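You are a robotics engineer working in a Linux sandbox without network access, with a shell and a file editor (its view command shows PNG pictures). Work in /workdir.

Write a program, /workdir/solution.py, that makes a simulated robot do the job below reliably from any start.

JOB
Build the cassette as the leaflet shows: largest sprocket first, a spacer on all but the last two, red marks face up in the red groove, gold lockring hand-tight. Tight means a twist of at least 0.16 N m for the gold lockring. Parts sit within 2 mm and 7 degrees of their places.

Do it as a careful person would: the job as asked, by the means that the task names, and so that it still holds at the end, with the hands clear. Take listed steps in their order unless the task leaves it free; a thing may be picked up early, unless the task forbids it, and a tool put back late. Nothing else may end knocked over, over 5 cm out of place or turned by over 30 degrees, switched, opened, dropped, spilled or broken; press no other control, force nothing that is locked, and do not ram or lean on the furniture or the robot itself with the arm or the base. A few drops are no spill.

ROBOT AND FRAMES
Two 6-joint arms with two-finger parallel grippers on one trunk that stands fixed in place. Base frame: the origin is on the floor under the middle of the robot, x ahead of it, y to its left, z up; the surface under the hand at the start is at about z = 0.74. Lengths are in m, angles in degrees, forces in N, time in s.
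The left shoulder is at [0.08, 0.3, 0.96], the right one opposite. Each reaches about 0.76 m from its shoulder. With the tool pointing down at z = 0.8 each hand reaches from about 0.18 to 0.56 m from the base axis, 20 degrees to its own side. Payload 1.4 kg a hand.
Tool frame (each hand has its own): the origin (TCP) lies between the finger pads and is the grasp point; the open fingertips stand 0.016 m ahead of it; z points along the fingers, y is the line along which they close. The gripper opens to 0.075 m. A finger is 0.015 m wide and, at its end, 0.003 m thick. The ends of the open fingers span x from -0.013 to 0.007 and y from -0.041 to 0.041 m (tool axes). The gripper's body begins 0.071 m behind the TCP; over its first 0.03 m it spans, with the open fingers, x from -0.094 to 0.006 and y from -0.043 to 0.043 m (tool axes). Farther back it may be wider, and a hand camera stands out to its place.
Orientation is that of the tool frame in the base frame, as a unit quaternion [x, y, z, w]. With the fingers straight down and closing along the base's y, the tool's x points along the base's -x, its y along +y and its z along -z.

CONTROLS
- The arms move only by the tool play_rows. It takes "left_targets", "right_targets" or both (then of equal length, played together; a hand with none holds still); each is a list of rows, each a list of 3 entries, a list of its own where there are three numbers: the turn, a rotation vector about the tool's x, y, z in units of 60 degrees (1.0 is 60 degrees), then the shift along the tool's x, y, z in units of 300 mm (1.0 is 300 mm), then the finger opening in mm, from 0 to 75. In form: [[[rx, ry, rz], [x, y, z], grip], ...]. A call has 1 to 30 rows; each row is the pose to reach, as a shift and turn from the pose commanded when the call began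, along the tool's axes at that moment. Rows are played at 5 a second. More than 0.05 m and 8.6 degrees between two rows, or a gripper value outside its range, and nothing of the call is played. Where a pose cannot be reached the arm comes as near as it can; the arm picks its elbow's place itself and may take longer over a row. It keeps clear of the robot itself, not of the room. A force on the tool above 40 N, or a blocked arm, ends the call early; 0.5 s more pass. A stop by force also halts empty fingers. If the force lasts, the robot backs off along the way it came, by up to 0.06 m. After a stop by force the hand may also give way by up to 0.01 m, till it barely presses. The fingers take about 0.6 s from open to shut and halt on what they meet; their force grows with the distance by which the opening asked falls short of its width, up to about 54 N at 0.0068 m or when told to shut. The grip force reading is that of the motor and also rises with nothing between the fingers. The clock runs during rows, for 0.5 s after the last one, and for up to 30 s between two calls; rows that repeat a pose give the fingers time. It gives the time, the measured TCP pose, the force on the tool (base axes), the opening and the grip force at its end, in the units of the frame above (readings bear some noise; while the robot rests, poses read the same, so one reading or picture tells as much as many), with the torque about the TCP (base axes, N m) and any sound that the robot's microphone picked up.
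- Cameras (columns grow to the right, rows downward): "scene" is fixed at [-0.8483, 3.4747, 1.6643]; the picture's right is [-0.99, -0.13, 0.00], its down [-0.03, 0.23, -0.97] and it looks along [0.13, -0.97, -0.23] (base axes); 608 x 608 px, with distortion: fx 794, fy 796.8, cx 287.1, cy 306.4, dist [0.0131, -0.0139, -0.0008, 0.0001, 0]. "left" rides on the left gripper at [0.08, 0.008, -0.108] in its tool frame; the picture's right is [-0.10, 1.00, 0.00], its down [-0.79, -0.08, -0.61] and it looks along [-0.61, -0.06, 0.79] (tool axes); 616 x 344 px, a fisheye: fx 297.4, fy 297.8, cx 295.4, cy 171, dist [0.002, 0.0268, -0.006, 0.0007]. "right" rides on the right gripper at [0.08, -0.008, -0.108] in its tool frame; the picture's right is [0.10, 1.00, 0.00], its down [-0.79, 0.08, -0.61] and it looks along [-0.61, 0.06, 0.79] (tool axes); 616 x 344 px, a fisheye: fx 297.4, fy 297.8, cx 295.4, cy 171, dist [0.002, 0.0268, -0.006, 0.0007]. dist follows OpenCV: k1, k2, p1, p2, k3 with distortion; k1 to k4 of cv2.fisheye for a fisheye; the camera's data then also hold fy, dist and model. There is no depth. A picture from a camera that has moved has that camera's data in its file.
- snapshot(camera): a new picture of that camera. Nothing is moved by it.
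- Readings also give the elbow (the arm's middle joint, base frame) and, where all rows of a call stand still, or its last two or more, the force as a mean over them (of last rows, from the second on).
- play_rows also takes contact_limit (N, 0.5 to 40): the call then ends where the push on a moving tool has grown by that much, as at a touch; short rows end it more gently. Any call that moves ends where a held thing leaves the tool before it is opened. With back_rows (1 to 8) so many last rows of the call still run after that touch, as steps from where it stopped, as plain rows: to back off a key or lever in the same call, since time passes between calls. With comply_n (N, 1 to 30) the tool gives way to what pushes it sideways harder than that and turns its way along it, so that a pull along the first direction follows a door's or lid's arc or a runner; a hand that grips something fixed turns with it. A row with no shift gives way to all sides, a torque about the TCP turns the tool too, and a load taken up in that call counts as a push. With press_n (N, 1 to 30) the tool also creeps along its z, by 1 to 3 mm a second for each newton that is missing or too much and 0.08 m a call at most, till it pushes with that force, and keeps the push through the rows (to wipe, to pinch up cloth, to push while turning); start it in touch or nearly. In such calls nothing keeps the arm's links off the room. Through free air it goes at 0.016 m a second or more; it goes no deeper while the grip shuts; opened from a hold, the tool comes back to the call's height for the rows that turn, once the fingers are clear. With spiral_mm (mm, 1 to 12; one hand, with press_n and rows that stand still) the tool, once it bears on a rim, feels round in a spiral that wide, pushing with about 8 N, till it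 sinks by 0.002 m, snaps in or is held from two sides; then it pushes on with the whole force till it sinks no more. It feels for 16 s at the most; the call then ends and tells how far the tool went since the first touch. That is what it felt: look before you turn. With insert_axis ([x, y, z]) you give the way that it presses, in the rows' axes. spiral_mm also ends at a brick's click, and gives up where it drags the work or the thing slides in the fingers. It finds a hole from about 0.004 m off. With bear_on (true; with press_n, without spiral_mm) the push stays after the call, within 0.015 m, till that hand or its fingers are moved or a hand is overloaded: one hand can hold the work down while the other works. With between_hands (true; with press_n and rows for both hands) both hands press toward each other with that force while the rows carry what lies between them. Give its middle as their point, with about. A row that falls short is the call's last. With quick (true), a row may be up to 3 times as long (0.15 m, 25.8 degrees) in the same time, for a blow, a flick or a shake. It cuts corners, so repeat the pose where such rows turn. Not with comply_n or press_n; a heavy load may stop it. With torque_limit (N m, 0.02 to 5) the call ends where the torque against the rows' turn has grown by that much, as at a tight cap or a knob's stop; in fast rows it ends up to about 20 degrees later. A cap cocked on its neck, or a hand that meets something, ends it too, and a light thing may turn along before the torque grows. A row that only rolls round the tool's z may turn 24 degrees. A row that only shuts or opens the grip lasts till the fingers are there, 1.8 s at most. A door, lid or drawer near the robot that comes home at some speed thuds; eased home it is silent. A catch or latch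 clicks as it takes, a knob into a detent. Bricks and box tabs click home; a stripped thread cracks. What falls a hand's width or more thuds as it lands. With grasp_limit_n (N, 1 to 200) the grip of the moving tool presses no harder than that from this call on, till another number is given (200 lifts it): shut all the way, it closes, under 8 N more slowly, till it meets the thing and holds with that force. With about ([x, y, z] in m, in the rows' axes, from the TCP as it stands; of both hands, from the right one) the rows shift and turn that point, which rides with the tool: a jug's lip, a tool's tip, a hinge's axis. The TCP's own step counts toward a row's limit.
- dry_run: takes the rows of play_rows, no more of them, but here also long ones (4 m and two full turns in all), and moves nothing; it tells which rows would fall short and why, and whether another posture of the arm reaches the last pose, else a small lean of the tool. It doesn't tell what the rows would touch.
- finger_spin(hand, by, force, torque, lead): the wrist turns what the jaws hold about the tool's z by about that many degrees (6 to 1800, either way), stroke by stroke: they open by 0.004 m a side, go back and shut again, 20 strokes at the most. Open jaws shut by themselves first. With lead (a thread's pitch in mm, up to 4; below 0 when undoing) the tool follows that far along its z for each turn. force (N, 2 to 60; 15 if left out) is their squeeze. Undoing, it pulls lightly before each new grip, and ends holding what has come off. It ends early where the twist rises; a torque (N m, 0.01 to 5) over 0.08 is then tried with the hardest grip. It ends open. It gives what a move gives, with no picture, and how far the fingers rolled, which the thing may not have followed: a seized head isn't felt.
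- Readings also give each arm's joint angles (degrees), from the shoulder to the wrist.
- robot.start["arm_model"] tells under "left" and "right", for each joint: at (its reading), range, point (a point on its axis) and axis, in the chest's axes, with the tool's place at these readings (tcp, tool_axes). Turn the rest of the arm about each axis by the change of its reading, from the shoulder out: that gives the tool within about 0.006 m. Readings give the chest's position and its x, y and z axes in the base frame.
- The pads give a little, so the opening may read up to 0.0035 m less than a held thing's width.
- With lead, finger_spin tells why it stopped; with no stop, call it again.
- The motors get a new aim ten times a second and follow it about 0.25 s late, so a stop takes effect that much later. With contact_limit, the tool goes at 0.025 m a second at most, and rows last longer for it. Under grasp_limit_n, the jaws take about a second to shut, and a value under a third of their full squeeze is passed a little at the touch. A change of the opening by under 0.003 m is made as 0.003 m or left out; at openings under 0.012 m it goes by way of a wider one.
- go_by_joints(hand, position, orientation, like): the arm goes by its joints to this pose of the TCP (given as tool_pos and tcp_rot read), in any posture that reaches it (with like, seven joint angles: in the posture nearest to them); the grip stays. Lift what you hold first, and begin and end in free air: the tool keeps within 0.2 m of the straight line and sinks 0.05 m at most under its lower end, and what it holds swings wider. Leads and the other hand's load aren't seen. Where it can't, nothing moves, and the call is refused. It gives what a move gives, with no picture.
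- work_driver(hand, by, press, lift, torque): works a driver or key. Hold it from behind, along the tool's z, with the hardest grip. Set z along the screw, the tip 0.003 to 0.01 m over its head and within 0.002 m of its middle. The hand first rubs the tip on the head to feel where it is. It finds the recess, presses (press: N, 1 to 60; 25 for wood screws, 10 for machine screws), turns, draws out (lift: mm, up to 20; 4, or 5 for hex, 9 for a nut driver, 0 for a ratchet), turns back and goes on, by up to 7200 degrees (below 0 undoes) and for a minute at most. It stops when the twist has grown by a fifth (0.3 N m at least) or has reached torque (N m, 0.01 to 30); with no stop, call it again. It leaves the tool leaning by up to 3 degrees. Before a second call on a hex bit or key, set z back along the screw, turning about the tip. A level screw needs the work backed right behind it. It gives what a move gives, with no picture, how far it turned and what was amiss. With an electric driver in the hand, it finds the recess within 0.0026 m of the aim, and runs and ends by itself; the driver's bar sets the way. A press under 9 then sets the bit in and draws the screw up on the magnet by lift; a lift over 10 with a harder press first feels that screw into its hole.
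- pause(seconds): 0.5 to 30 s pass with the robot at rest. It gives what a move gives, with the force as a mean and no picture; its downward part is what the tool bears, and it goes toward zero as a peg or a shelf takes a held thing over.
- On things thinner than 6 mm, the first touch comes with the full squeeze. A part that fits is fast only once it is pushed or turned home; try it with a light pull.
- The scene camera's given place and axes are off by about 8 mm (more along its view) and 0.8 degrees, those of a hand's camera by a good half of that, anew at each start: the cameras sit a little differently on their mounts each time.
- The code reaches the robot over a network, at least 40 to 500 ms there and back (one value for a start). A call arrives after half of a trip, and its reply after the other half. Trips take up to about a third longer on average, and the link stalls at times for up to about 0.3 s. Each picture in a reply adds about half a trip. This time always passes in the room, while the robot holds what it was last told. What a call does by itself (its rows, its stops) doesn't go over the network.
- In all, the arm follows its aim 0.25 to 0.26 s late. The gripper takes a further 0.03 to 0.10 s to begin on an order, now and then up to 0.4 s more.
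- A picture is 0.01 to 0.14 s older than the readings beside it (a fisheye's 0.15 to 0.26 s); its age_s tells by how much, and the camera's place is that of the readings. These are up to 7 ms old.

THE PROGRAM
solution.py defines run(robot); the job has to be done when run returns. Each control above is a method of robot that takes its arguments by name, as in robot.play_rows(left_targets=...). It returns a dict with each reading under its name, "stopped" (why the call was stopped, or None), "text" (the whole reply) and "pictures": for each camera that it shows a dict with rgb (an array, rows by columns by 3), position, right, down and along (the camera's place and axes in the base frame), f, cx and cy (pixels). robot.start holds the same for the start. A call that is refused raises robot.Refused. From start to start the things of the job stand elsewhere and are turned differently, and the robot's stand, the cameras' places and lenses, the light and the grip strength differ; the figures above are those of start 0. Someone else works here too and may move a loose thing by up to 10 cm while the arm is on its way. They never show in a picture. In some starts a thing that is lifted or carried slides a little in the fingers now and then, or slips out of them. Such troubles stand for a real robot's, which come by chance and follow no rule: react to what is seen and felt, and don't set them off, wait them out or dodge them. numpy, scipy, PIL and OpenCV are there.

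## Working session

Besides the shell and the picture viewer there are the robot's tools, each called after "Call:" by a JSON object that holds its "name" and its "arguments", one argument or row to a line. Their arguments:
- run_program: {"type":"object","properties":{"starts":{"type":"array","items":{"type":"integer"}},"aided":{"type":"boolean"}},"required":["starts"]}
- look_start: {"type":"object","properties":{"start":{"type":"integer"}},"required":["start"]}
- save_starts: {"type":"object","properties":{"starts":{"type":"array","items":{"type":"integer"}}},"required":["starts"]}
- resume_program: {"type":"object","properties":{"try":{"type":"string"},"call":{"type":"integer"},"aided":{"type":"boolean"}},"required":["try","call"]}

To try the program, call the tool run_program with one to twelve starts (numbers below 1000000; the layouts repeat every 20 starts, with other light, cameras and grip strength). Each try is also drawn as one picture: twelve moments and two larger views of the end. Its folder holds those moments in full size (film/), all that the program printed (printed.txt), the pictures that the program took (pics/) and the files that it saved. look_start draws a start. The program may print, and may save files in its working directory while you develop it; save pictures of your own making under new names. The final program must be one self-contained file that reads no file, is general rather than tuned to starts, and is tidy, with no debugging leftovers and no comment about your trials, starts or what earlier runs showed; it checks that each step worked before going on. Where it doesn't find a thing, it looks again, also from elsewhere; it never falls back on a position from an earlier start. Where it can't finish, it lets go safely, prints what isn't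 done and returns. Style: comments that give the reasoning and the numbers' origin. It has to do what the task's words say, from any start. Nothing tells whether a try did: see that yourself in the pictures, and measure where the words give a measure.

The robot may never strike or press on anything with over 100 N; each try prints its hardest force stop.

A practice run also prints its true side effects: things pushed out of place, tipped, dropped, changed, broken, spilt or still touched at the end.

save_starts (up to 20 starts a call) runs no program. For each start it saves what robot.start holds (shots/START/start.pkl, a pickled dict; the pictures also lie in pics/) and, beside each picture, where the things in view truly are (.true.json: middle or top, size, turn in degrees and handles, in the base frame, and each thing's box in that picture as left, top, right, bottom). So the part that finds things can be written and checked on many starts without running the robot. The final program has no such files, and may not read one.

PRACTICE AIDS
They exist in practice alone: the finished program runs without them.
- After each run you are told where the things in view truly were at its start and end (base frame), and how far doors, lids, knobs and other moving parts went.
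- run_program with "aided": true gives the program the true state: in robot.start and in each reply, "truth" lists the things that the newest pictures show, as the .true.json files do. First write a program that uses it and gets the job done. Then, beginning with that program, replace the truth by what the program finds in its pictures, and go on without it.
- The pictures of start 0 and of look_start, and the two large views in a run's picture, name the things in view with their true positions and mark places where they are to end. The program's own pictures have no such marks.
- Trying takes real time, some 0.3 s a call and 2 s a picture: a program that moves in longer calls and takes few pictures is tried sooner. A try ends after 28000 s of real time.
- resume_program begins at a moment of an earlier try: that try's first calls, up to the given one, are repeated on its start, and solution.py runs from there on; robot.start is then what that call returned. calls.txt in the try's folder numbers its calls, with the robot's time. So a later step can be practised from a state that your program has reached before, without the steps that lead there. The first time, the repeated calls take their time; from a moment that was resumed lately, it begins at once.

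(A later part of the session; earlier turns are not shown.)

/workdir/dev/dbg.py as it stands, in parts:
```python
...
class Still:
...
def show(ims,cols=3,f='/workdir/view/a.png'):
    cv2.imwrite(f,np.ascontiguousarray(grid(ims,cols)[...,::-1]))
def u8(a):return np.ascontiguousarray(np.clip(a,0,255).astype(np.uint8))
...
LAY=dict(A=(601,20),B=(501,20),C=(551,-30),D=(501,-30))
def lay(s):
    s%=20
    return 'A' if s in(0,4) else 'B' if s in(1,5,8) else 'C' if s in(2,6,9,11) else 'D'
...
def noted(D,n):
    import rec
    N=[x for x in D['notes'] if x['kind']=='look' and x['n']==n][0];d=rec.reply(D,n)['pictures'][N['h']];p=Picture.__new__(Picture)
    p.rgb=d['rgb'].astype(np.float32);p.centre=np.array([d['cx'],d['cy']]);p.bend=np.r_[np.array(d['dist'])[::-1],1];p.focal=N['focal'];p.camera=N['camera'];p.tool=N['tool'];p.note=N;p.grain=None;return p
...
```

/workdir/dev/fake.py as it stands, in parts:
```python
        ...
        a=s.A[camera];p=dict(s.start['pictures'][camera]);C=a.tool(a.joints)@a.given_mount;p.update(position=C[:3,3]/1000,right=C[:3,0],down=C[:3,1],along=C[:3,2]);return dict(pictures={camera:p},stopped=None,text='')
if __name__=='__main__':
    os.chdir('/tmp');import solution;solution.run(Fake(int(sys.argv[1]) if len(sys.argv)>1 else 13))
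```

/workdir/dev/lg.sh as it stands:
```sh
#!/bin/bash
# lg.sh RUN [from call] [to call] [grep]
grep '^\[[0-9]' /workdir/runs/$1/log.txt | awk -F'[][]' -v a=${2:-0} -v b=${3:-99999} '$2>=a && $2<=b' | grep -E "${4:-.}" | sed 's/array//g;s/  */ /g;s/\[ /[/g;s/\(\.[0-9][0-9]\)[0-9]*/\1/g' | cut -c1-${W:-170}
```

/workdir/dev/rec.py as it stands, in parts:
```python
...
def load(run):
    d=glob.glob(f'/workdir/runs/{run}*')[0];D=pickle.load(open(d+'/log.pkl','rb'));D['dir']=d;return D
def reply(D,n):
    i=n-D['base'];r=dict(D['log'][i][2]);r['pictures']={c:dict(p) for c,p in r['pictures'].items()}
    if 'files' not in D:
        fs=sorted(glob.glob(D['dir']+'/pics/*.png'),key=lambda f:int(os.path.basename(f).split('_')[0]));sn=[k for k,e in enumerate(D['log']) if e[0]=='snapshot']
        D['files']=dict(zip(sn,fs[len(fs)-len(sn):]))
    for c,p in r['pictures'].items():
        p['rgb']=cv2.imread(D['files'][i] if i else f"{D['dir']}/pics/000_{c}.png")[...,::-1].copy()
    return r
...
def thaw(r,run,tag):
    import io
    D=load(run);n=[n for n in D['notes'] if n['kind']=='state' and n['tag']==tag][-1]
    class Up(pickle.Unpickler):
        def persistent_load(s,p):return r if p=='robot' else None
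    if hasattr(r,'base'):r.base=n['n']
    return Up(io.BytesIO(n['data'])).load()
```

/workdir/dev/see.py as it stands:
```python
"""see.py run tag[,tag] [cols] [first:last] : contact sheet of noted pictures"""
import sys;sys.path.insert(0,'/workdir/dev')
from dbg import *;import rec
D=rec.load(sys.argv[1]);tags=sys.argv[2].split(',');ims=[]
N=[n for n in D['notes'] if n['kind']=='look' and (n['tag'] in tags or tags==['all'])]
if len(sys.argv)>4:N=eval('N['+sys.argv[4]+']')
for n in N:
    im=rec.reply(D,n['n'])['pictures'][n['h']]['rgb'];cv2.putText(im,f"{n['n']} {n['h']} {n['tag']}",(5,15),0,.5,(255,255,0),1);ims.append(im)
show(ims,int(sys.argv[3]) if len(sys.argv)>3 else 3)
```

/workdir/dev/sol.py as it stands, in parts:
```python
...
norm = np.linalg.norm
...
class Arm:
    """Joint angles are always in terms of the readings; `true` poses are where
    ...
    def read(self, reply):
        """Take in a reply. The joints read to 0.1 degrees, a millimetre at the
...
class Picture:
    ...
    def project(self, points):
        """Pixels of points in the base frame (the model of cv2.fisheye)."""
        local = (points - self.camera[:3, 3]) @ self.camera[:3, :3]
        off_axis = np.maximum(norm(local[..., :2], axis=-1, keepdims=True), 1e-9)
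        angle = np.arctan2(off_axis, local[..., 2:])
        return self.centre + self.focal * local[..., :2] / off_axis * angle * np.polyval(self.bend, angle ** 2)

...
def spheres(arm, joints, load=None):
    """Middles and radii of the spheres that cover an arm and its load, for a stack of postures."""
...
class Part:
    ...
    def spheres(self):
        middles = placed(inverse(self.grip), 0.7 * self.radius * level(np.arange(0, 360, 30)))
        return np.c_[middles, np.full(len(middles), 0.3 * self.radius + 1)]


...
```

```bash
cd /workdir; cat > /tmp/drops.py <<'E'
import sys;sys.path.insert(0,'/workdir/dev')
from dbg import *;import rec,glob
W={32:'thirty-two',28:'twenty-eight',24:'twenty-four',21:'twenty-one',18:'eighteen',16:'sixteen',14:'fourteen',12:'twelve'}
for s in range(57,67):
    D=rec.load(f'027_start{s}');out=[]
    for n in D['notes']:
        if n['kind']=='drop':
            T=n['truth'];tag=n['tag'];hub=LAY[lay(s)]
            if str(tag)[0]=='s':continue
            t=T.get('gold lockring' if tag=='ring' else W[tag]+'-tooth sprocket')
            out.append((str(tag),n['n'],None if t is None else (np.round(1000*np.array(t['centre'])).astype(int).tolist(),t.get('tilt'))))
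    print(s,out)
print(t)
E
python /tmp/drops.py; python dev/see.py 027_start58 scan 4 0:16
```

```text
57 [('21', 238, None), ('18', 280, ([537, 175, 770], 26)), ('16', 324, ([549, -169, 753], 180)), ('14', 365, ([430, 202, 764], 158)), ('12', 387, ([370, -27, 758], 9)), ('ring', 411, ([367, -49, 764], 3))]
58 [('32', 97, ([569, -205, 780], 36)), ('28', 140, ([577, -222, 761], 162)), ('24', 182, ([488, 86, 766], 1)), ('16', 316, ([522, -200, 756], 176)), ('12', 392, ([387, -15, 758], 10)), ('ring', 414, ([397, -10, 764], 31))]
59 [('32', 95, ([461, -214, 805], 53)), ('28', 139, ([565, -166, 758], 9)), ('21', 229, ([471, -210, 764], 15)), ('14', 357, ([326, 194, 764], 158)), ('12', 379, ([377, -133, 762], 162)), ('ring', 402, ([431, -111, 760], 174))]
60 [('24', 229, ([486, 177, 762], 170)), ('21', 261, ([532, -95, 763], 13)), ('18', 304, ([379, 267, 794], 143)), ('16', 330, ([595, -121, 755], 170)), ('12', 386, ([396, -42, 763], 26)), ('ring', 409, ([422, 6, 758], 0))]
61 [('32', 96, ([556, -112, 759], 171)), ('28', 139, ([548, -59, 768], 8)), ('16', 280, ([563, -165, 760], 171)), ('14', 306, ([357, 263, 765], 155)), ('12', 328, ([401, -12, 754], 0)), ('ring', 352, ([459, 129, 760], 173))]
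62 [('32', 134, ([527, 135, 772], 171)), ('21', 233, ([419, -260, 768], 160)), ('16', 303, ([558, -180, 753], 180)), ('14', 348, ([556, -194, 755], 0)), ('12', 371, ([370, 47, 759], 15)), ('ring', 395, ([405, -44, 758], 180))]
63 [('32', 93, ([494, 218, 825], 131)), ('28', 135, ([582, -280, 753], 0)), ('21', 213, ([517, -237, 771], 157)), ('14', 346, ([358, 142, 753], 180)), ('12', 370, ([353, -1, 763], 25)), ('ring', 395, ([447, -122, 758], 0))]
64 [('28', 186, ([601, 136, 753], 0)), ('21', 279, ([600, -108, 756], 0)), ('18', 323, ([509, 204, 766], 160)), ('14', 408, ([570, 147, 755], 180)), ('12', 431, ([437, -56, 754], 0)), ('ring', 457, ([414, 43, 758], 180))]
65 [('32', 93, ([576, 170, 771], 164)), ('24', 180, ([457, 167, 764], 13)), ('21', 227, ([466, -205, 767], 161))]
66 [('32', 128, ([534, 113, 770], 173)), ('28', 162, ([613, -254, 752], 174))]
{'name': 'twenty-eight-tooth sprocket', 'centre': [0.613, -0.254, 0.752], 'size': [0.118, 0.115, 0.002], 'yaw': -58.0, 'tilt': 174, 'foot_top_z': [0.743, 0.762]}
```

View /workdir/view/a.png

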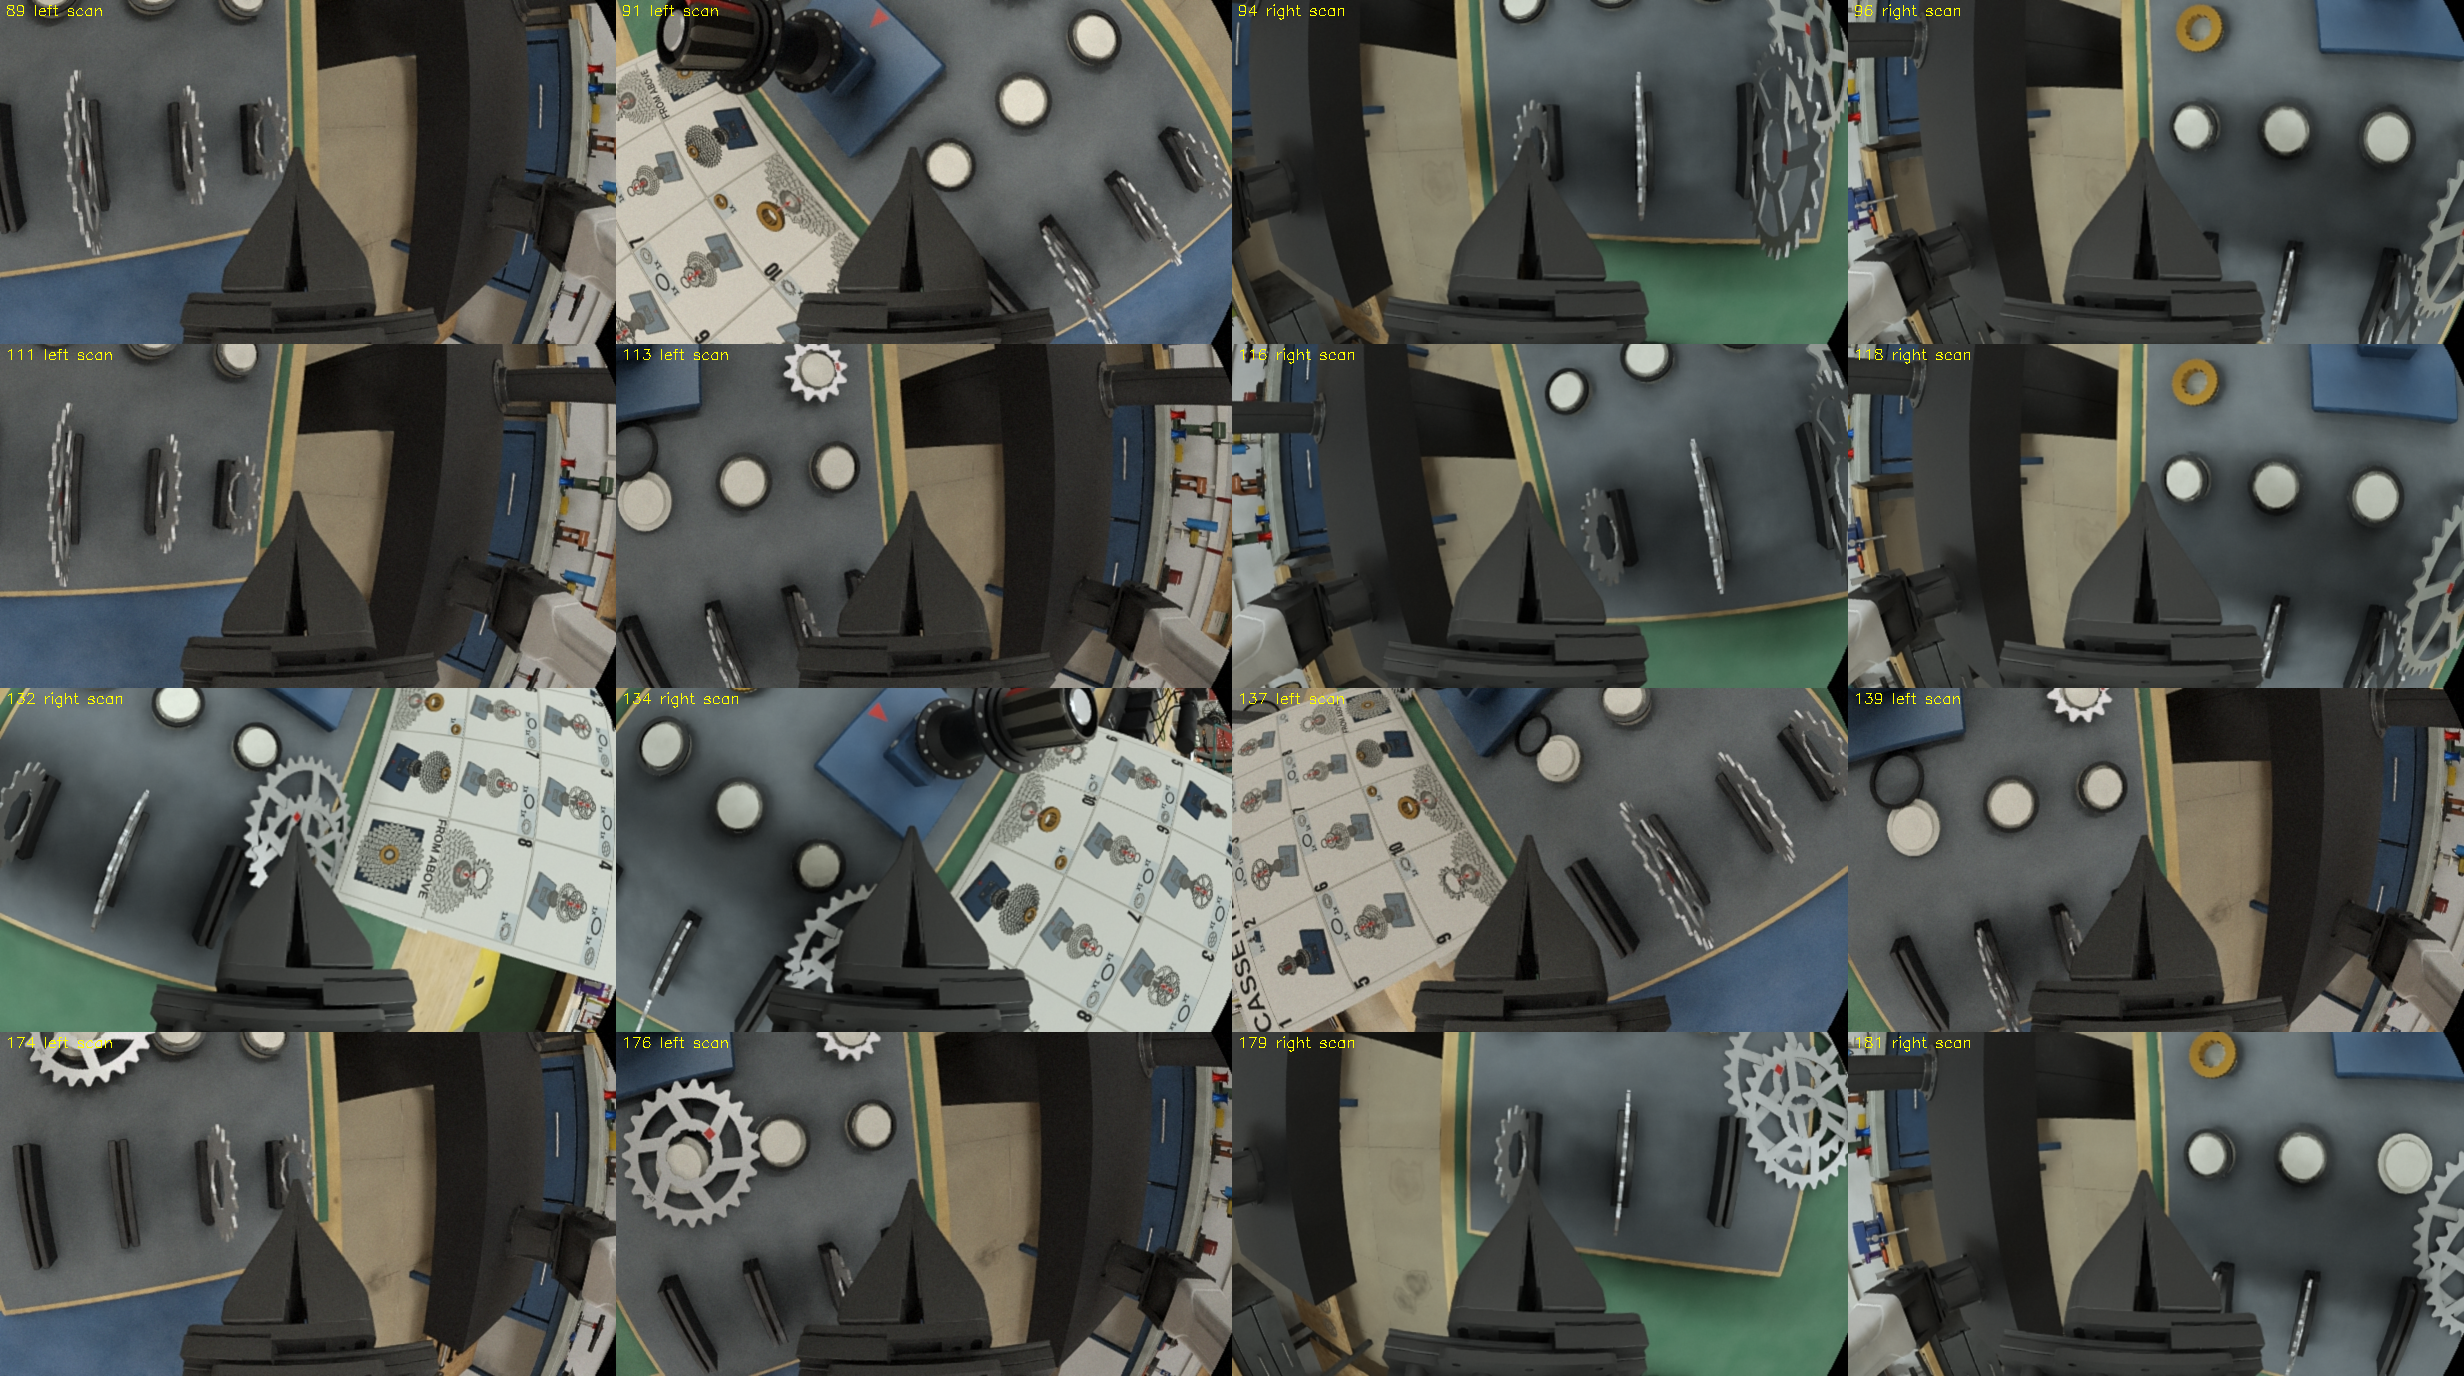

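```bash
cd /workdir; W=130 dev/lg.sh 027_start66 129 139; echo; W=130 dev/lg.sh 027_start60 230 238;W=130 dev/lg.sh 027_start60 352 362; echo; W=130 dev/lg.sh 027_start61 142 154; for s in 57 58 59 60 61 62 63 64 65 66; do echo -n "$s: "; grep -c "out of reach" runs/027_start$s/log.txt | tr '\n' ' '; grep -E "height|SEATED" runs/027_start$s/log.txt | awk '{if($2=="height")n++; else {printf "%s:%d ", substr($3,1,3), n; n=0}}'; echo; done
```

```text
[130] peg [3.79 -1.82 -0.03 0. 0.14 0. ] 0.5
[136] at pick [0.92 -1.1 2.75 -0.38 -0.03 0.05]
[137] gripped 39.30 8.3 [2.55 -0.4 3.5 -0.21 -0.61 0.19]
[138] STOPPED stopped in row 14 (left hand): the held thing left the tool; the commanded pose is now the measured one time: 364.2
[138] TROUBLE s32 the left hand was stopped: stopped in row 14 (left hand): the held thing left the tool; the commanded pose is no
[138] STATE ts32
[138] route 2 103 86 [3.97 411.64 999. ]

[231] peg [-4.54 5.23 4.72 -0.23 -0.4 -0. ] 0.56
[233] at pick [-0.45 -0.57 -0.83 -0.11 -0.24 0.23]
[234] gripped 37.8 0.0 [-0.34 -0.35 -0.74 0.15 -0.35 0.27]
[235] lifted 37.8 0.0 16.82 [-0.1 0.7 -1.3]
[237] firm 32.80 0.0
[237] TROUBLE s24 the spacer isn't in the fingers
[237] STATE ts24
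[354] STATE ds16
[356] mark [1.14 4.2 0. ]
[358] at pick [0.34 1.03 0.1 -0.1 -0.06 -0.13] 0.0
[359] gripped 0.8 54.1 [0.49 0.8 4.77 -0.25 -0.35 -0.88]
[360] STOPPED stopped in row 8 (left hand): the held thing left the tool; the commanded pose is now the measured one time: 884.1
[360] TROUBLE 14 the left hand was stopped: stopped in row 8 (left hand): the held thing left the tool; the commanded pose is now 
[360] STATE t14

[145] mark [-2.6 2.49 0. ]
[147] at pick [0.57 -0.2 0.83 -0.19 -0.12 0.08] 0.0
[148] gripped 1.2 50.4 [0.66 -0.1 -0.34 -0.2 -0.01 0.1 ]
[149] lifted 1.2 [-0.1 -0.1 -0.3] 20.13
[150] watch [22.19 41.75 57.02 44.14 77.66 107.54] 9 1 203
[152] see_hub [-0.39 0. 0.18 -0.24 0.63 0.09] 0.81 0.91 0.6
[152] route 4 357 243 [11.43 50.28 0.81]
[153] STOPPED stopped in row 22 (left hand): the held thing left the tool; the commanded pose is now the measured one time: 418.5
[153] TROUBLE 24 the left hand was stopped on its way: stopped in row 22 (left hand): the held thing left the tool; the commanded 
[153] STATE t24
57: 0 32-:1 28-:1 spa:1 24-:1 spa:1 spa:1 
58: 0 spa:1 spa:1 21-:1 spa:1 18-:2 14-:2 
59: 0 24-:1 spa:1 18-:1 spa:1 16-:1 spa:1 
60: 0 32-:1 spa:1 28-:1 spa:1 
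61: 0 spa:1 21-:2 18-:1 
62: 0 28-:1 24-:1 spa:1 18-:1 spa:1 
63: 0 spa:1 spa:1 18-:1 spa:1 16-:1 
64: 0 32-:1 24-:1 spa:1 spa:1 16-:1 spa:1 
65: 1 spa:1 28-:1 18-:1 
66: 0 24-:1 
```

```bash
cd /workdir; cat dev/near.py; cat > /tmp/near2.py <<'E'
import sys;sys.path.insert(0,'/workdir/dev')
from dbg import *;import rec
D=rec.load('027_start65');R=Still(rec.reply(D,0));A={h:Arm(R,h) for h in('left','right')}
for n in(285,286):
    r=D['log'][n][2]
    if 'left_tool_pos' not in r:continue
    for a in A.values():a.read(r);a.grip=a.opening
    (m,ra),(m2,rb)=spheres(A['left'],A['left'].joints),spheres(A['right'],A['right'].joints)
    G=norm(m[:,None]-m2,axis=2)-ra[:,None]-rb
    print(n,A['left'].joints,A['right'].joints,[(int(i//len(rb)),int(i%len(rb)),round(G.ravel()[i])) for i in np.argsort(G.ravel())[:8]])
print(D['log'][286][2]['text'][:600])
print(len(ra))
E
python /tmp/near2.py
```

```text
"""near.py run... : nearest sphere pairs between the arms (read frame) where a call was cut short, and the least otherwise"""
import sys;sys.path.insert(0,'/workdir/dev')
from dbg import *;import rec
NM=['b1','b2','b3','b4','mot','wri','st1','st2','cam']+[f'f{i}' for i in range(5)]*2+['L%d'%i for i in range(7)]+['outer']
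for run in sys.argv[1:]:
    D=rec.load(run);R=Still(rec.reply(D,0));A={h:Arm(R,h) for h in('left','right')};ok={}
    for n,(nm,kw,r) in enumerate(D['log']):
        if nm!='play_rows':continue
        for a in A.values():a.read(r);a.grip=a.opening
        (m1,r1),(m2,r2)=[spheres(a,a.joints) for a in A.values()];G=norm(m1[:,None]-m2,axis=2)-r1[:,None]-r2
        o=np.argsort(G.ravel())[:5];P=[(NM[k//len(r2)],NM[k%len(r2)],round(G.ravel()[k])) for k in o]
        cut=[v for k,v in r.items() if 'out of reach' in k]
        if cut:print(run,n,[k for k in kw if 'targets' in k],cut[0][-75:],P)
        else:ok[n]=P
    print('   ok',[(n,ok[n][0]) for n in sorted(ok,key=lambda n:ok[n][0][2])[:5]])
286 [32.08 30.1  87.8  21.1  90.01 -0.5 ] [ 19.86  54.21  46.72  55.11  55.61 113.2 ] [(26, 8, -4), (18, 1, 12), (3, 1, 12), (18, 17, 16), (3, 17, 22), (13, 16, 23), (13, 15, 26), (18, 16, 27)]
time: 728.9
left_tool_pos: [0.502, 0.0235, 0.9166]
left_tcp_rot: [0.263, 0.899, -0.095, 0.337]
left_contact_force: [-2.0, 0.6, -0.3]
left_ft_torque: [-0.03, -0.04, 0.02]
left_opening: 0.0387
left_finger_force: 54.4
left_joint angles: [32.1, 30.1, 0.0, 87.8, 21.1, 90.0, -0.5]
left_elbow: [0.1889, 0.219, 1.188]
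left hand out of reach, approached as far as the arm can: row 17 (row 17: the arm would meet the other arm; short by 0.003 m and 3.0 degrees)
right_tool_pos: [0.5607, 0.0164, 0.962]
right_tcp_rot: [0.637, 0.686, 0.298, -0.186]
right_contact_force: [-0.1, 0.7, -0.3]
right_ft_torque: [-0.01
27
```

```bash
cd /workdir; cat > dev/loc0.py <<'E'
import sys;sys.path.insert(0,'/workdir/dev')
from dbg import *;import rec,time
W={32:'thirty-two',28:'twenty-eight',24:'twenty-four',21:'twenty-one',18:'eighteen',16:'sixteen',14:'fourteen',12:'twelve'}
def cases(starts=range(57,67)):
    for s in starts:
        run=f'027_start{s}';D=rec.load(run);L=[n['n'] for n in D['notes'] if n['kind']=='look' and n['tag']=='scan']
        for n in D['notes']:
            if n['kind']=='drop':
                tag=n['tag'];T=n['truth'];J=rec.thaw(Still(None),run,f'd{tag}')
                t=None if str(tag)[0]=='s' else T.get('gold lockring' if tag=='ring' else W[tag]+'-tooth sprocket')
                yield s,tag,J,t,T,[(k,noted(D,k)) for k in [k for k in L if k<n['n']][-4:]]
def toothiness(p,sig=2.5,c=3):
    a,d=(cv2.Sobel(p.rgb,-1,*o,scale=1/8) for o in((1,0),(0,1)))
    e=(a*a+d*d).sum(2)+c*c*4
    xx,yy,xy=(cv2.GaussianBlur(v.sum(2)/e,(0,0),sig) for v in(a*a,d*d,a*d))
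    return (xx+yy)/2-np.sqrt((xx-yy)**2/4+xy**2)
if __name__=='__main__':
    ims=[]
    for s,tag,J,t,T,P in cases([59,63]):
        if t is None or tag not in(32,14,21):continue
        c=1000*np.array(t['centre']);k,p=min(P,key=lambda kp:norm(kp[1].project(c)-(300,100)))
        ims+=[u8(p.rgb),u8(np.dstack([toothiness(p)*700]*3))];cv2.putText(ims[-2],f'{s} {tag} {k}',(5,15),0,.5,(255,255,0),1)
    show(ims,4)
E
python dev/loc0.py
```

```text
(no output)
```

View /workdir/view/a.png

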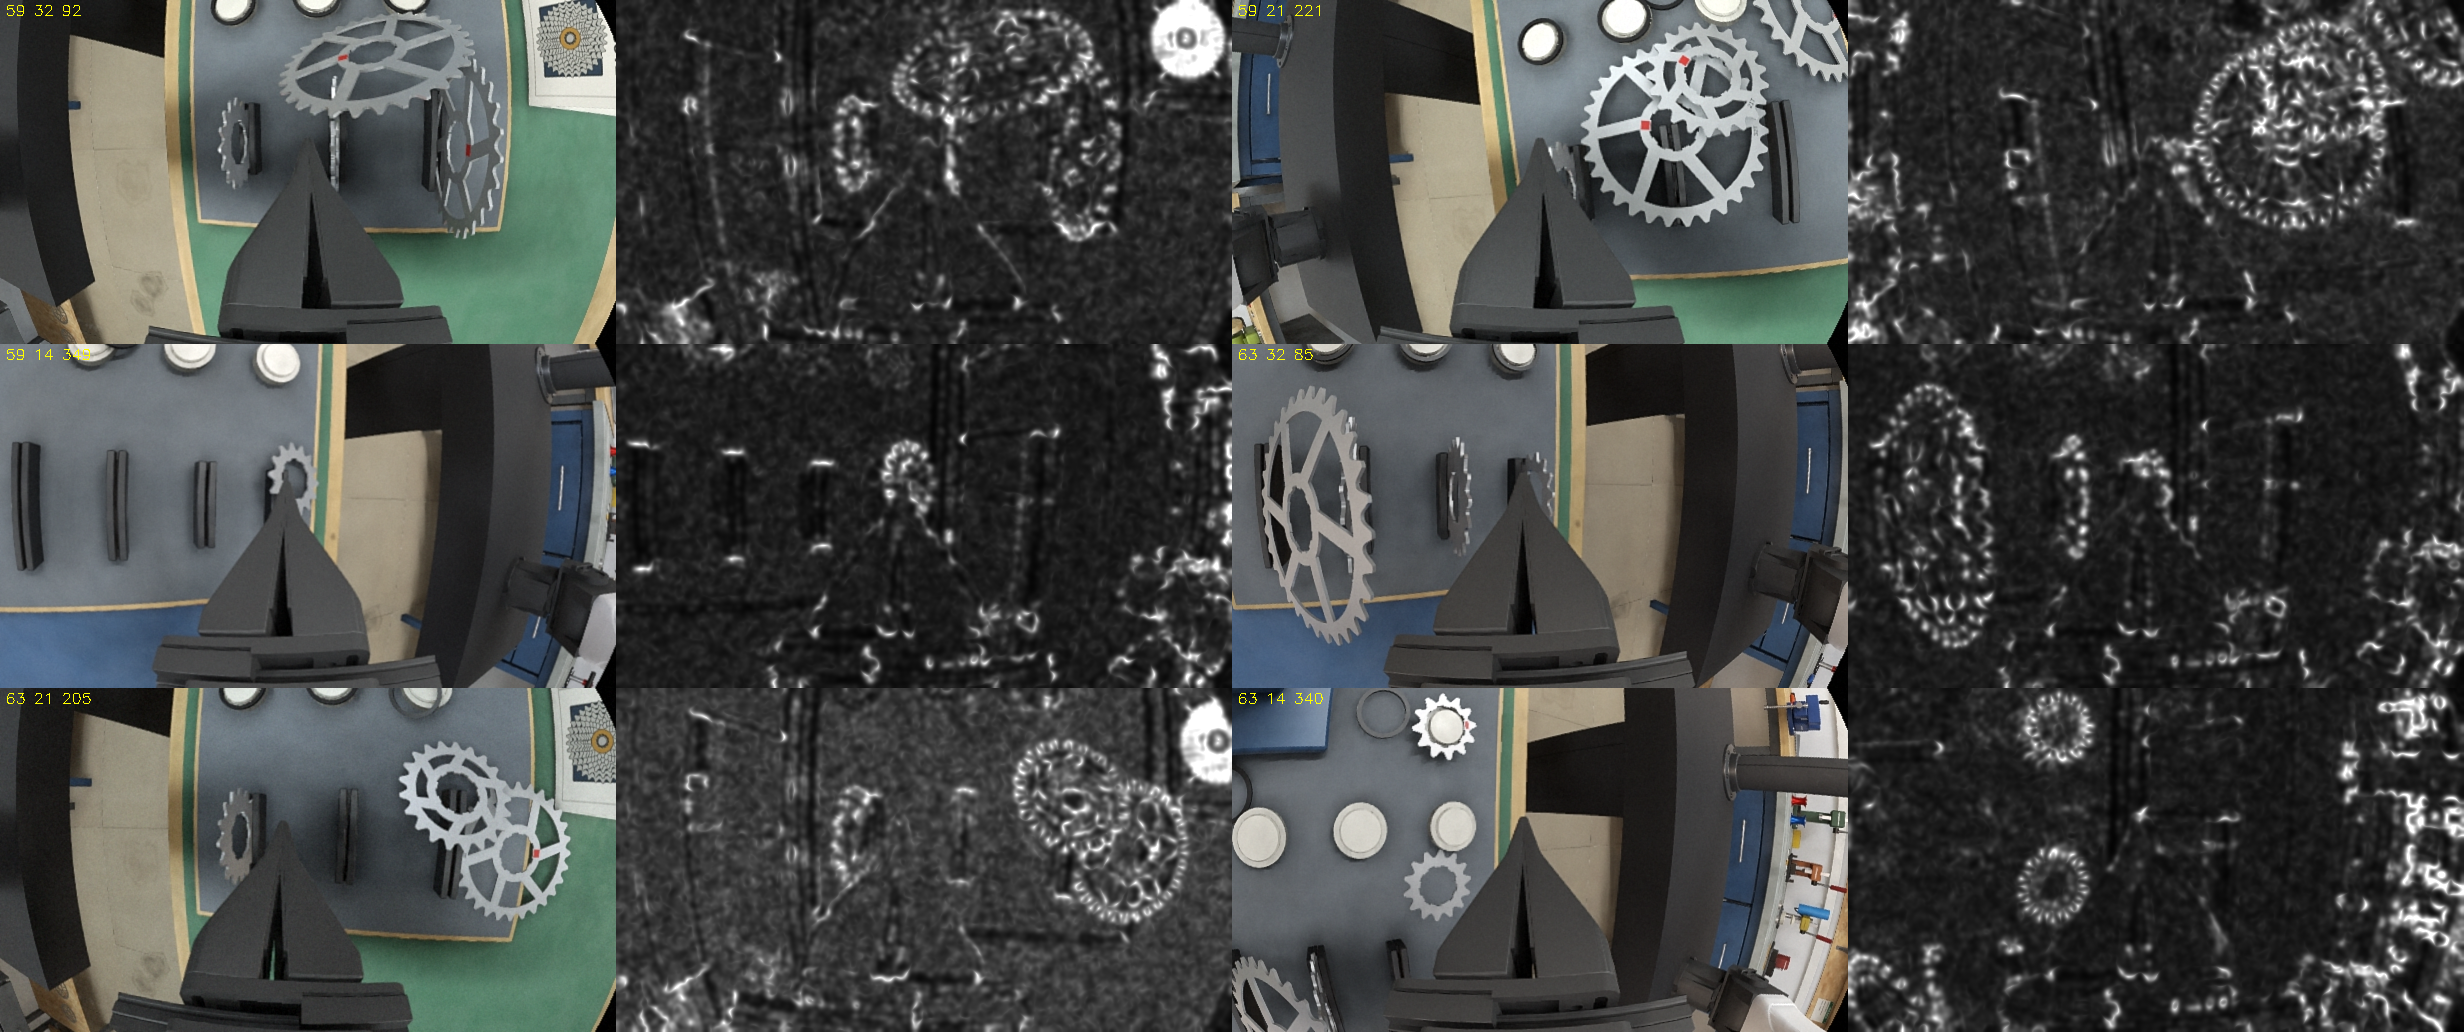

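```bash
cd /workdir; cat > dev/near.py <<'E'
"""near.py run... : nearest bulky sphere pairs between the arms (read frame) where a call was cut short, and the least otherwise"""
import sys;sys.path.insert(0,'/workdir/dev')
from dbg import *;import rec
NM=['b1','b2','b3','b4','mot','wri','st1','st2','cam']+[f'f{i}' for i in range(5)]*2+['L%d'%i for i in range(7)]+['outer']
B=np.array([n[0] in 'bmwLo' for n in NM]);OK=[]
for run in sys.argv[1:]:
    D=rec.load(run);R=Still(rec.reply(D,0));A={h:Arm(R,h) for h in('left','right')}
    for n,(nm,kw,r) in enumerate(D['log']):
        if nm!='play_rows':continue
        for a in A.values():a.read(r);a.grip=a.opening
        (m1,r1),(m2,r2)=[spheres(a,a.joints) for a in A.values()];G=norm(m1[:,None]-m2,axis=2)-r1[:,None]-r2;al=round(G.min());G[~(B[:,None]&B)]=999
        o=np.argsort(G.ravel())[:3];P=[(NM[k//len(r2)],NM[k%len(r2)],round(G.ravel()[k])) for k in o]
        cut=[v for k,v in r.items() if 'out of reach' in k]
        if cut:print(run,n,cut[0][-62:],P,al)
        else:OK.append((P[0][2],run[-2:],n,P[0][:2],al))
print(sorted(OK)[:14])
E
python dev/near.py $(cd runs; ls -d 02[457]_*)
```

```text
024_start43 257 rm would meet the other arm; short by 0.005 m and 2.0 degrees) [('b1', 'b3', 46), ('b2', 'b3', 58), ('b1', 'b4', 81)] 23
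025_start48 116 rm would meet the other arm; short by 0.004 m and 0.0 degrees) [('b4', 'b2', 19), ('b3', 'b2', 33), ('b4', 'b1', 47)] -7
025_start50 449 rm would meet the other arm; short by 0.003 m and 2.0 degrees) [('b4', 'b2', 23), ('b4', 'b1', 46), ('b3', 'b2', 49)] -1
025_start53 162 rm would meet the other arm; short by 0.004 m and 3.0 degrees) [('b1', 'b3', 17), ('b1', 'b4', 38), ('b2', 'b3', 45)] 17
027_start65 286 rm would meet the other arm; short by 0.003 m and 3.0 degrees) [('b4', 'b2', 12), ('b3', 'b2', 33), ('b4', 'b1', 39)] -4
[(13, '62', 111, ('outer', 'b3'), 9), (15, '41', 266, ('b1', 'b3'), 15), (16, '41', 262, ('b1', 'b3'), 16), (16, '41', 264, ('b1', 'b3'), 16), (16, '46', 157, ('b4', 'b2'), 16), (16, '46', 158, ('b4', 'b2'), 16), (17, '46', 155, ('b4', 'b2'), 15), (17, '47', 216, ('b4', 'b2'), 15), (17, '47', 218, ('b4', 'b2'), 15), (17, '47', 219, ('b4', 'b2'), 14), (18, '43', 240, ('b4', 'b2'), 7), (18, '43', 242, ('b4', 'b2'), 7), (18, '60', 200, ('b1', 'b3'), 18), (18, '60', 202, ('b1', 'b3'), 18)]
```

```bash
cd /workdir; sed -i 's/al=round(G.min());/al=[(NM[k\/\/len(r2)],NM[k%len(r2)],round(G.ravel()[k])) for k in np.argsort(G.ravel())[:3]];/; s/print(sorted(OK)\[:14\])/print(*sorted(OK,key=lambda o:o[4][0][2])[:8],sep="\\n")/' dev/near.py; python dev/near.py $(cd runs; ls -d 02[457]_*); cat dev/probe2.py; cat runs/026_start13/log.txt | cut -c1-200 | head -40
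```

```text
024_start43 257 rm would meet the other arm; short by 0.005 m and 2.0 degrees) [('b1', 'b3', 46), ('b2', 'b3', 58), ('b1', 'b4', 81)] [('cam', 'outer', 23), ('f2', 'b3', 39), ('f3', 'b3', 41)]
025_start48 116 rm would meet the other arm; short by 0.004 m and 0.0 degrees) [('b4', 'b2', 19), ('b3', 'b2', 33), ('b4', 'b1', 47)] [('outer', 'cam', -7), ('f4', 'b2', 18), ('b4', 'b2', 19)]
025_start50 449 rm would meet the other arm; short by 0.003 m and 2.0 degrees) [('b4', 'b2', 23), ('b4', 'b1', 46), ('b3', 'b2', 49)] [('outer', 'cam', -1), ('f4', 'b2', 20), ('f4', 'f3', 23)]
025_start53 162 rm would meet the other arm; short by 0.004 m and 3.0 degrees) [('b1', 'b3', 17), ('b1', 'b4', 38), ('b2', 'b3', 45)] [('b1', 'b3', 17), ('b1', 'f4', 21), ('f3', 'f4', 24)]
027_start65 286 rm would meet the other arm; short by 0.003 m and 3.0 degrees) [('b4', 'b2', 12), ('b3', 'b2', 33), ('b4', 'b1', 39)] [('outer', 'cam', -4), ('f4', 'b2', 12), ('b4', 'b2', 12)]
(24, '50', 219, ('b4', 'b2'), [('outer', 'cam', -1), ('b4', 'b2', 24), ('f4', 'f3', 24)])
(23, '50', 221, ('b4', 'b2'), [('outer', 'cam', -1), ('b4', 'b2', 23), ('f4', 'f3', 24)])
(23, '50', 222, ('b4', 'b2'), [('outer', 'cam', -1), ('b4', 'b2', 23), ('f4', 'f3', 25)])
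(23, '50', 119, ('b4', 'b2'), [('outer', 'cam', 0), ('f4', 'f2', 22), ('f4', 'b2', 23)])
(21, '50', 121, ('b4', 'b2'), [('outer', 'cam', 2), ('f4', 'f2', 21), ('b4', 'b2', 21)])
(21, '50', 122, ('b4', 'b2'), [('outer', 'cam', 2), ('f4', 'f2', 20), ('b4', 'b2', 21)])
(30, '50', 217, ('b4', 'b2'), [('outer', 'cam', 2), ('f4', 'b2', 26), ('b4', 'cam', 29)])
(45, '50', 336, ('b4', 'b2'), [('outer', 'cam', 2), ('outer', 'st2', 44), ('b4', 'b2', 45)])
import pickle,re,sys;sys.path.insert(0,'/workdir/dev')
from dbg import *;import rec
O=pickle.load(open('runs/026_start13/probe.pkl','rb'));R=Still(pickle.load(open('shots/13/start.pkl','rb')));L,Rr=Arm(R,'left'),Arm(R,'right')
p,a,T=L.hinges(L.rest);print(placed(inverse(T),p).round(),(a@T[:3,:3]).round(2))
def chain(arm,q):
    p,a,T=arm.hinges(q);P=[p[1],p[2],p[3],p[4],p[5],T[:3,3]]
    return np.array([np.linspace(P[i],P[i+1],21) for i in range(5)])
rows=[]
for o in O:
    m=re.search(r'\(row (\d+): the arm would meet the other',o['text'])
    if not m and 'every' not in o['text']:continue
    k=int(m[1])-1 if m else 29;rows.append((bool(m),k,chain(L,o['qs'][k]),chain(Rr,o['qr'])))
for run,n in(('025_start48',116),('025_start53',162),('025_start50',449),('024_start43',257)):
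    r=rec.load(run)['log'][n][2];L.read(r);Rr.read(r);rows.append((True,99,chain(L,L.joints),chain(Rr,Rr.joints)))
for f,k,A,B in rows:
    if not f:continue
    D=norm(A[:,:,None,None]-B,axis=-1);M=D.min((1,3));s=[]
    for i in np.argsort(M.ravel())[:3]:
        i,j=divmod(i,5);u,v=divmod(D[i,:,j].argmin(),21);s.append(f'{i}@{u}-{j}@{v}:{M[i,j]:.0f}')
    print(k,s)
M=np.array([norm(A[:,:,None,None]-B,axis=-1).min((1,3)) for f,k,A,B in rows if not f]);print(M.min(0).round())
[7] NEWKEY every row is in reach 
[8] NEWKEY every row is in reach 
[9] NEWKEY every row is in reach 
[10] NEWKEY every row is in reach 
[11] NEWKEY every row is in reach 
[12] NEWKEY left hand would fall short row 1, 2, 3, 4, 5, 6, 7, 8, 9, 10, 11, 12, 13 (row 1: the arm would meet the robot's body; short by 0.065 m and 7.0 degrees; another posture of the ar
[13] NEWKEY every row is in reach 
[14] NEWKEY every row is in reach 
[15] NEWKEY every row is in reach 
[16] NEWKEY every row is in reach 
[17] NEWKEY every row is in reach 
[18] NEWKEY every row is in reach 
[19] NEWKEY every row is in reach 
[20] NEWKEY left hand would fall short row 29, 30 (row 29: the arm would meet the other arm; short by 0.005 m and 0.0 degrees; no clear posture reaches the last pose from here; it does with
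[21] NEWKEY left hand would fall short row 25, 26, 27, 28, 29, 30 (row 25: the arm would meet the other arm; short by 0.004 m and 0.0 degrees; no clear posture reaches the last pose from he
[22] NEWKEY every row is in reach 
[23] NEWKEY left hand would fall short row 25, 26, 27, 28, 29, 30 (row 25: the arm would meet the other arm; short by 0.004 m and 0.0 degrees; no clear posture reaches the last pose from he
[24] NEWKEY every row is in reach 
[25] NEWKEY every row is in reach 
[26] NEWKEY every row is in reach 
[27] NEWKEY left hand would fall short row 1, 2 (row 1: the arm would meet the robot's body; short by 0.011 m and 2.0 degrees; another posture of the arm reaches the last pose)
[28] NEWKEY every row is in reach 
[29] NEWKEY every row is in reach 
[30] NEWKEY left hand would fall short row 23, 24, 25, 26, 27, 28, 29, 30 (row 23: the arm would meet the other arm; short by 0.003 m and 0.0 degrees; no clear posture reaches the last pose
[31] NEWKEY every row is in reach 
[32] NEWKEY every row is in reach 
[33] NEWKEY every row is in reach 
[34] NEWKEY every row is in reach 
[35] NEWKEY every row is in reach 
[36] NEWKEY every row is in reach 
[37] NEWKEY every row is in reach 
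[38] NEWKEY every row is in reach 
[39] NEWKEY every row is in reach 
[40] NEWKEY every row is in reach 
[41] NEWKEY left hand would fall short row 1, 2, 3, 4, 5, 6, 7, 8, 9, 10, 11 (row 1: the arm would meet the robot's body; short by 0.096 m and 6.0 degrees; another posture of the arm reache
[42] NEWKEY left hand would fall short row 30 (row 30: the arm would meet the other arm; short by 0.006 m and 0.0 degrees; no clear posture reaches the last pose from here; it does with the
[43] NEWKEY every row is in reach 
[44] NEWKEY every row is in reach 
[45] NEWKEY every row is in reach 
[46] NEWKEY every row is in reach 
```

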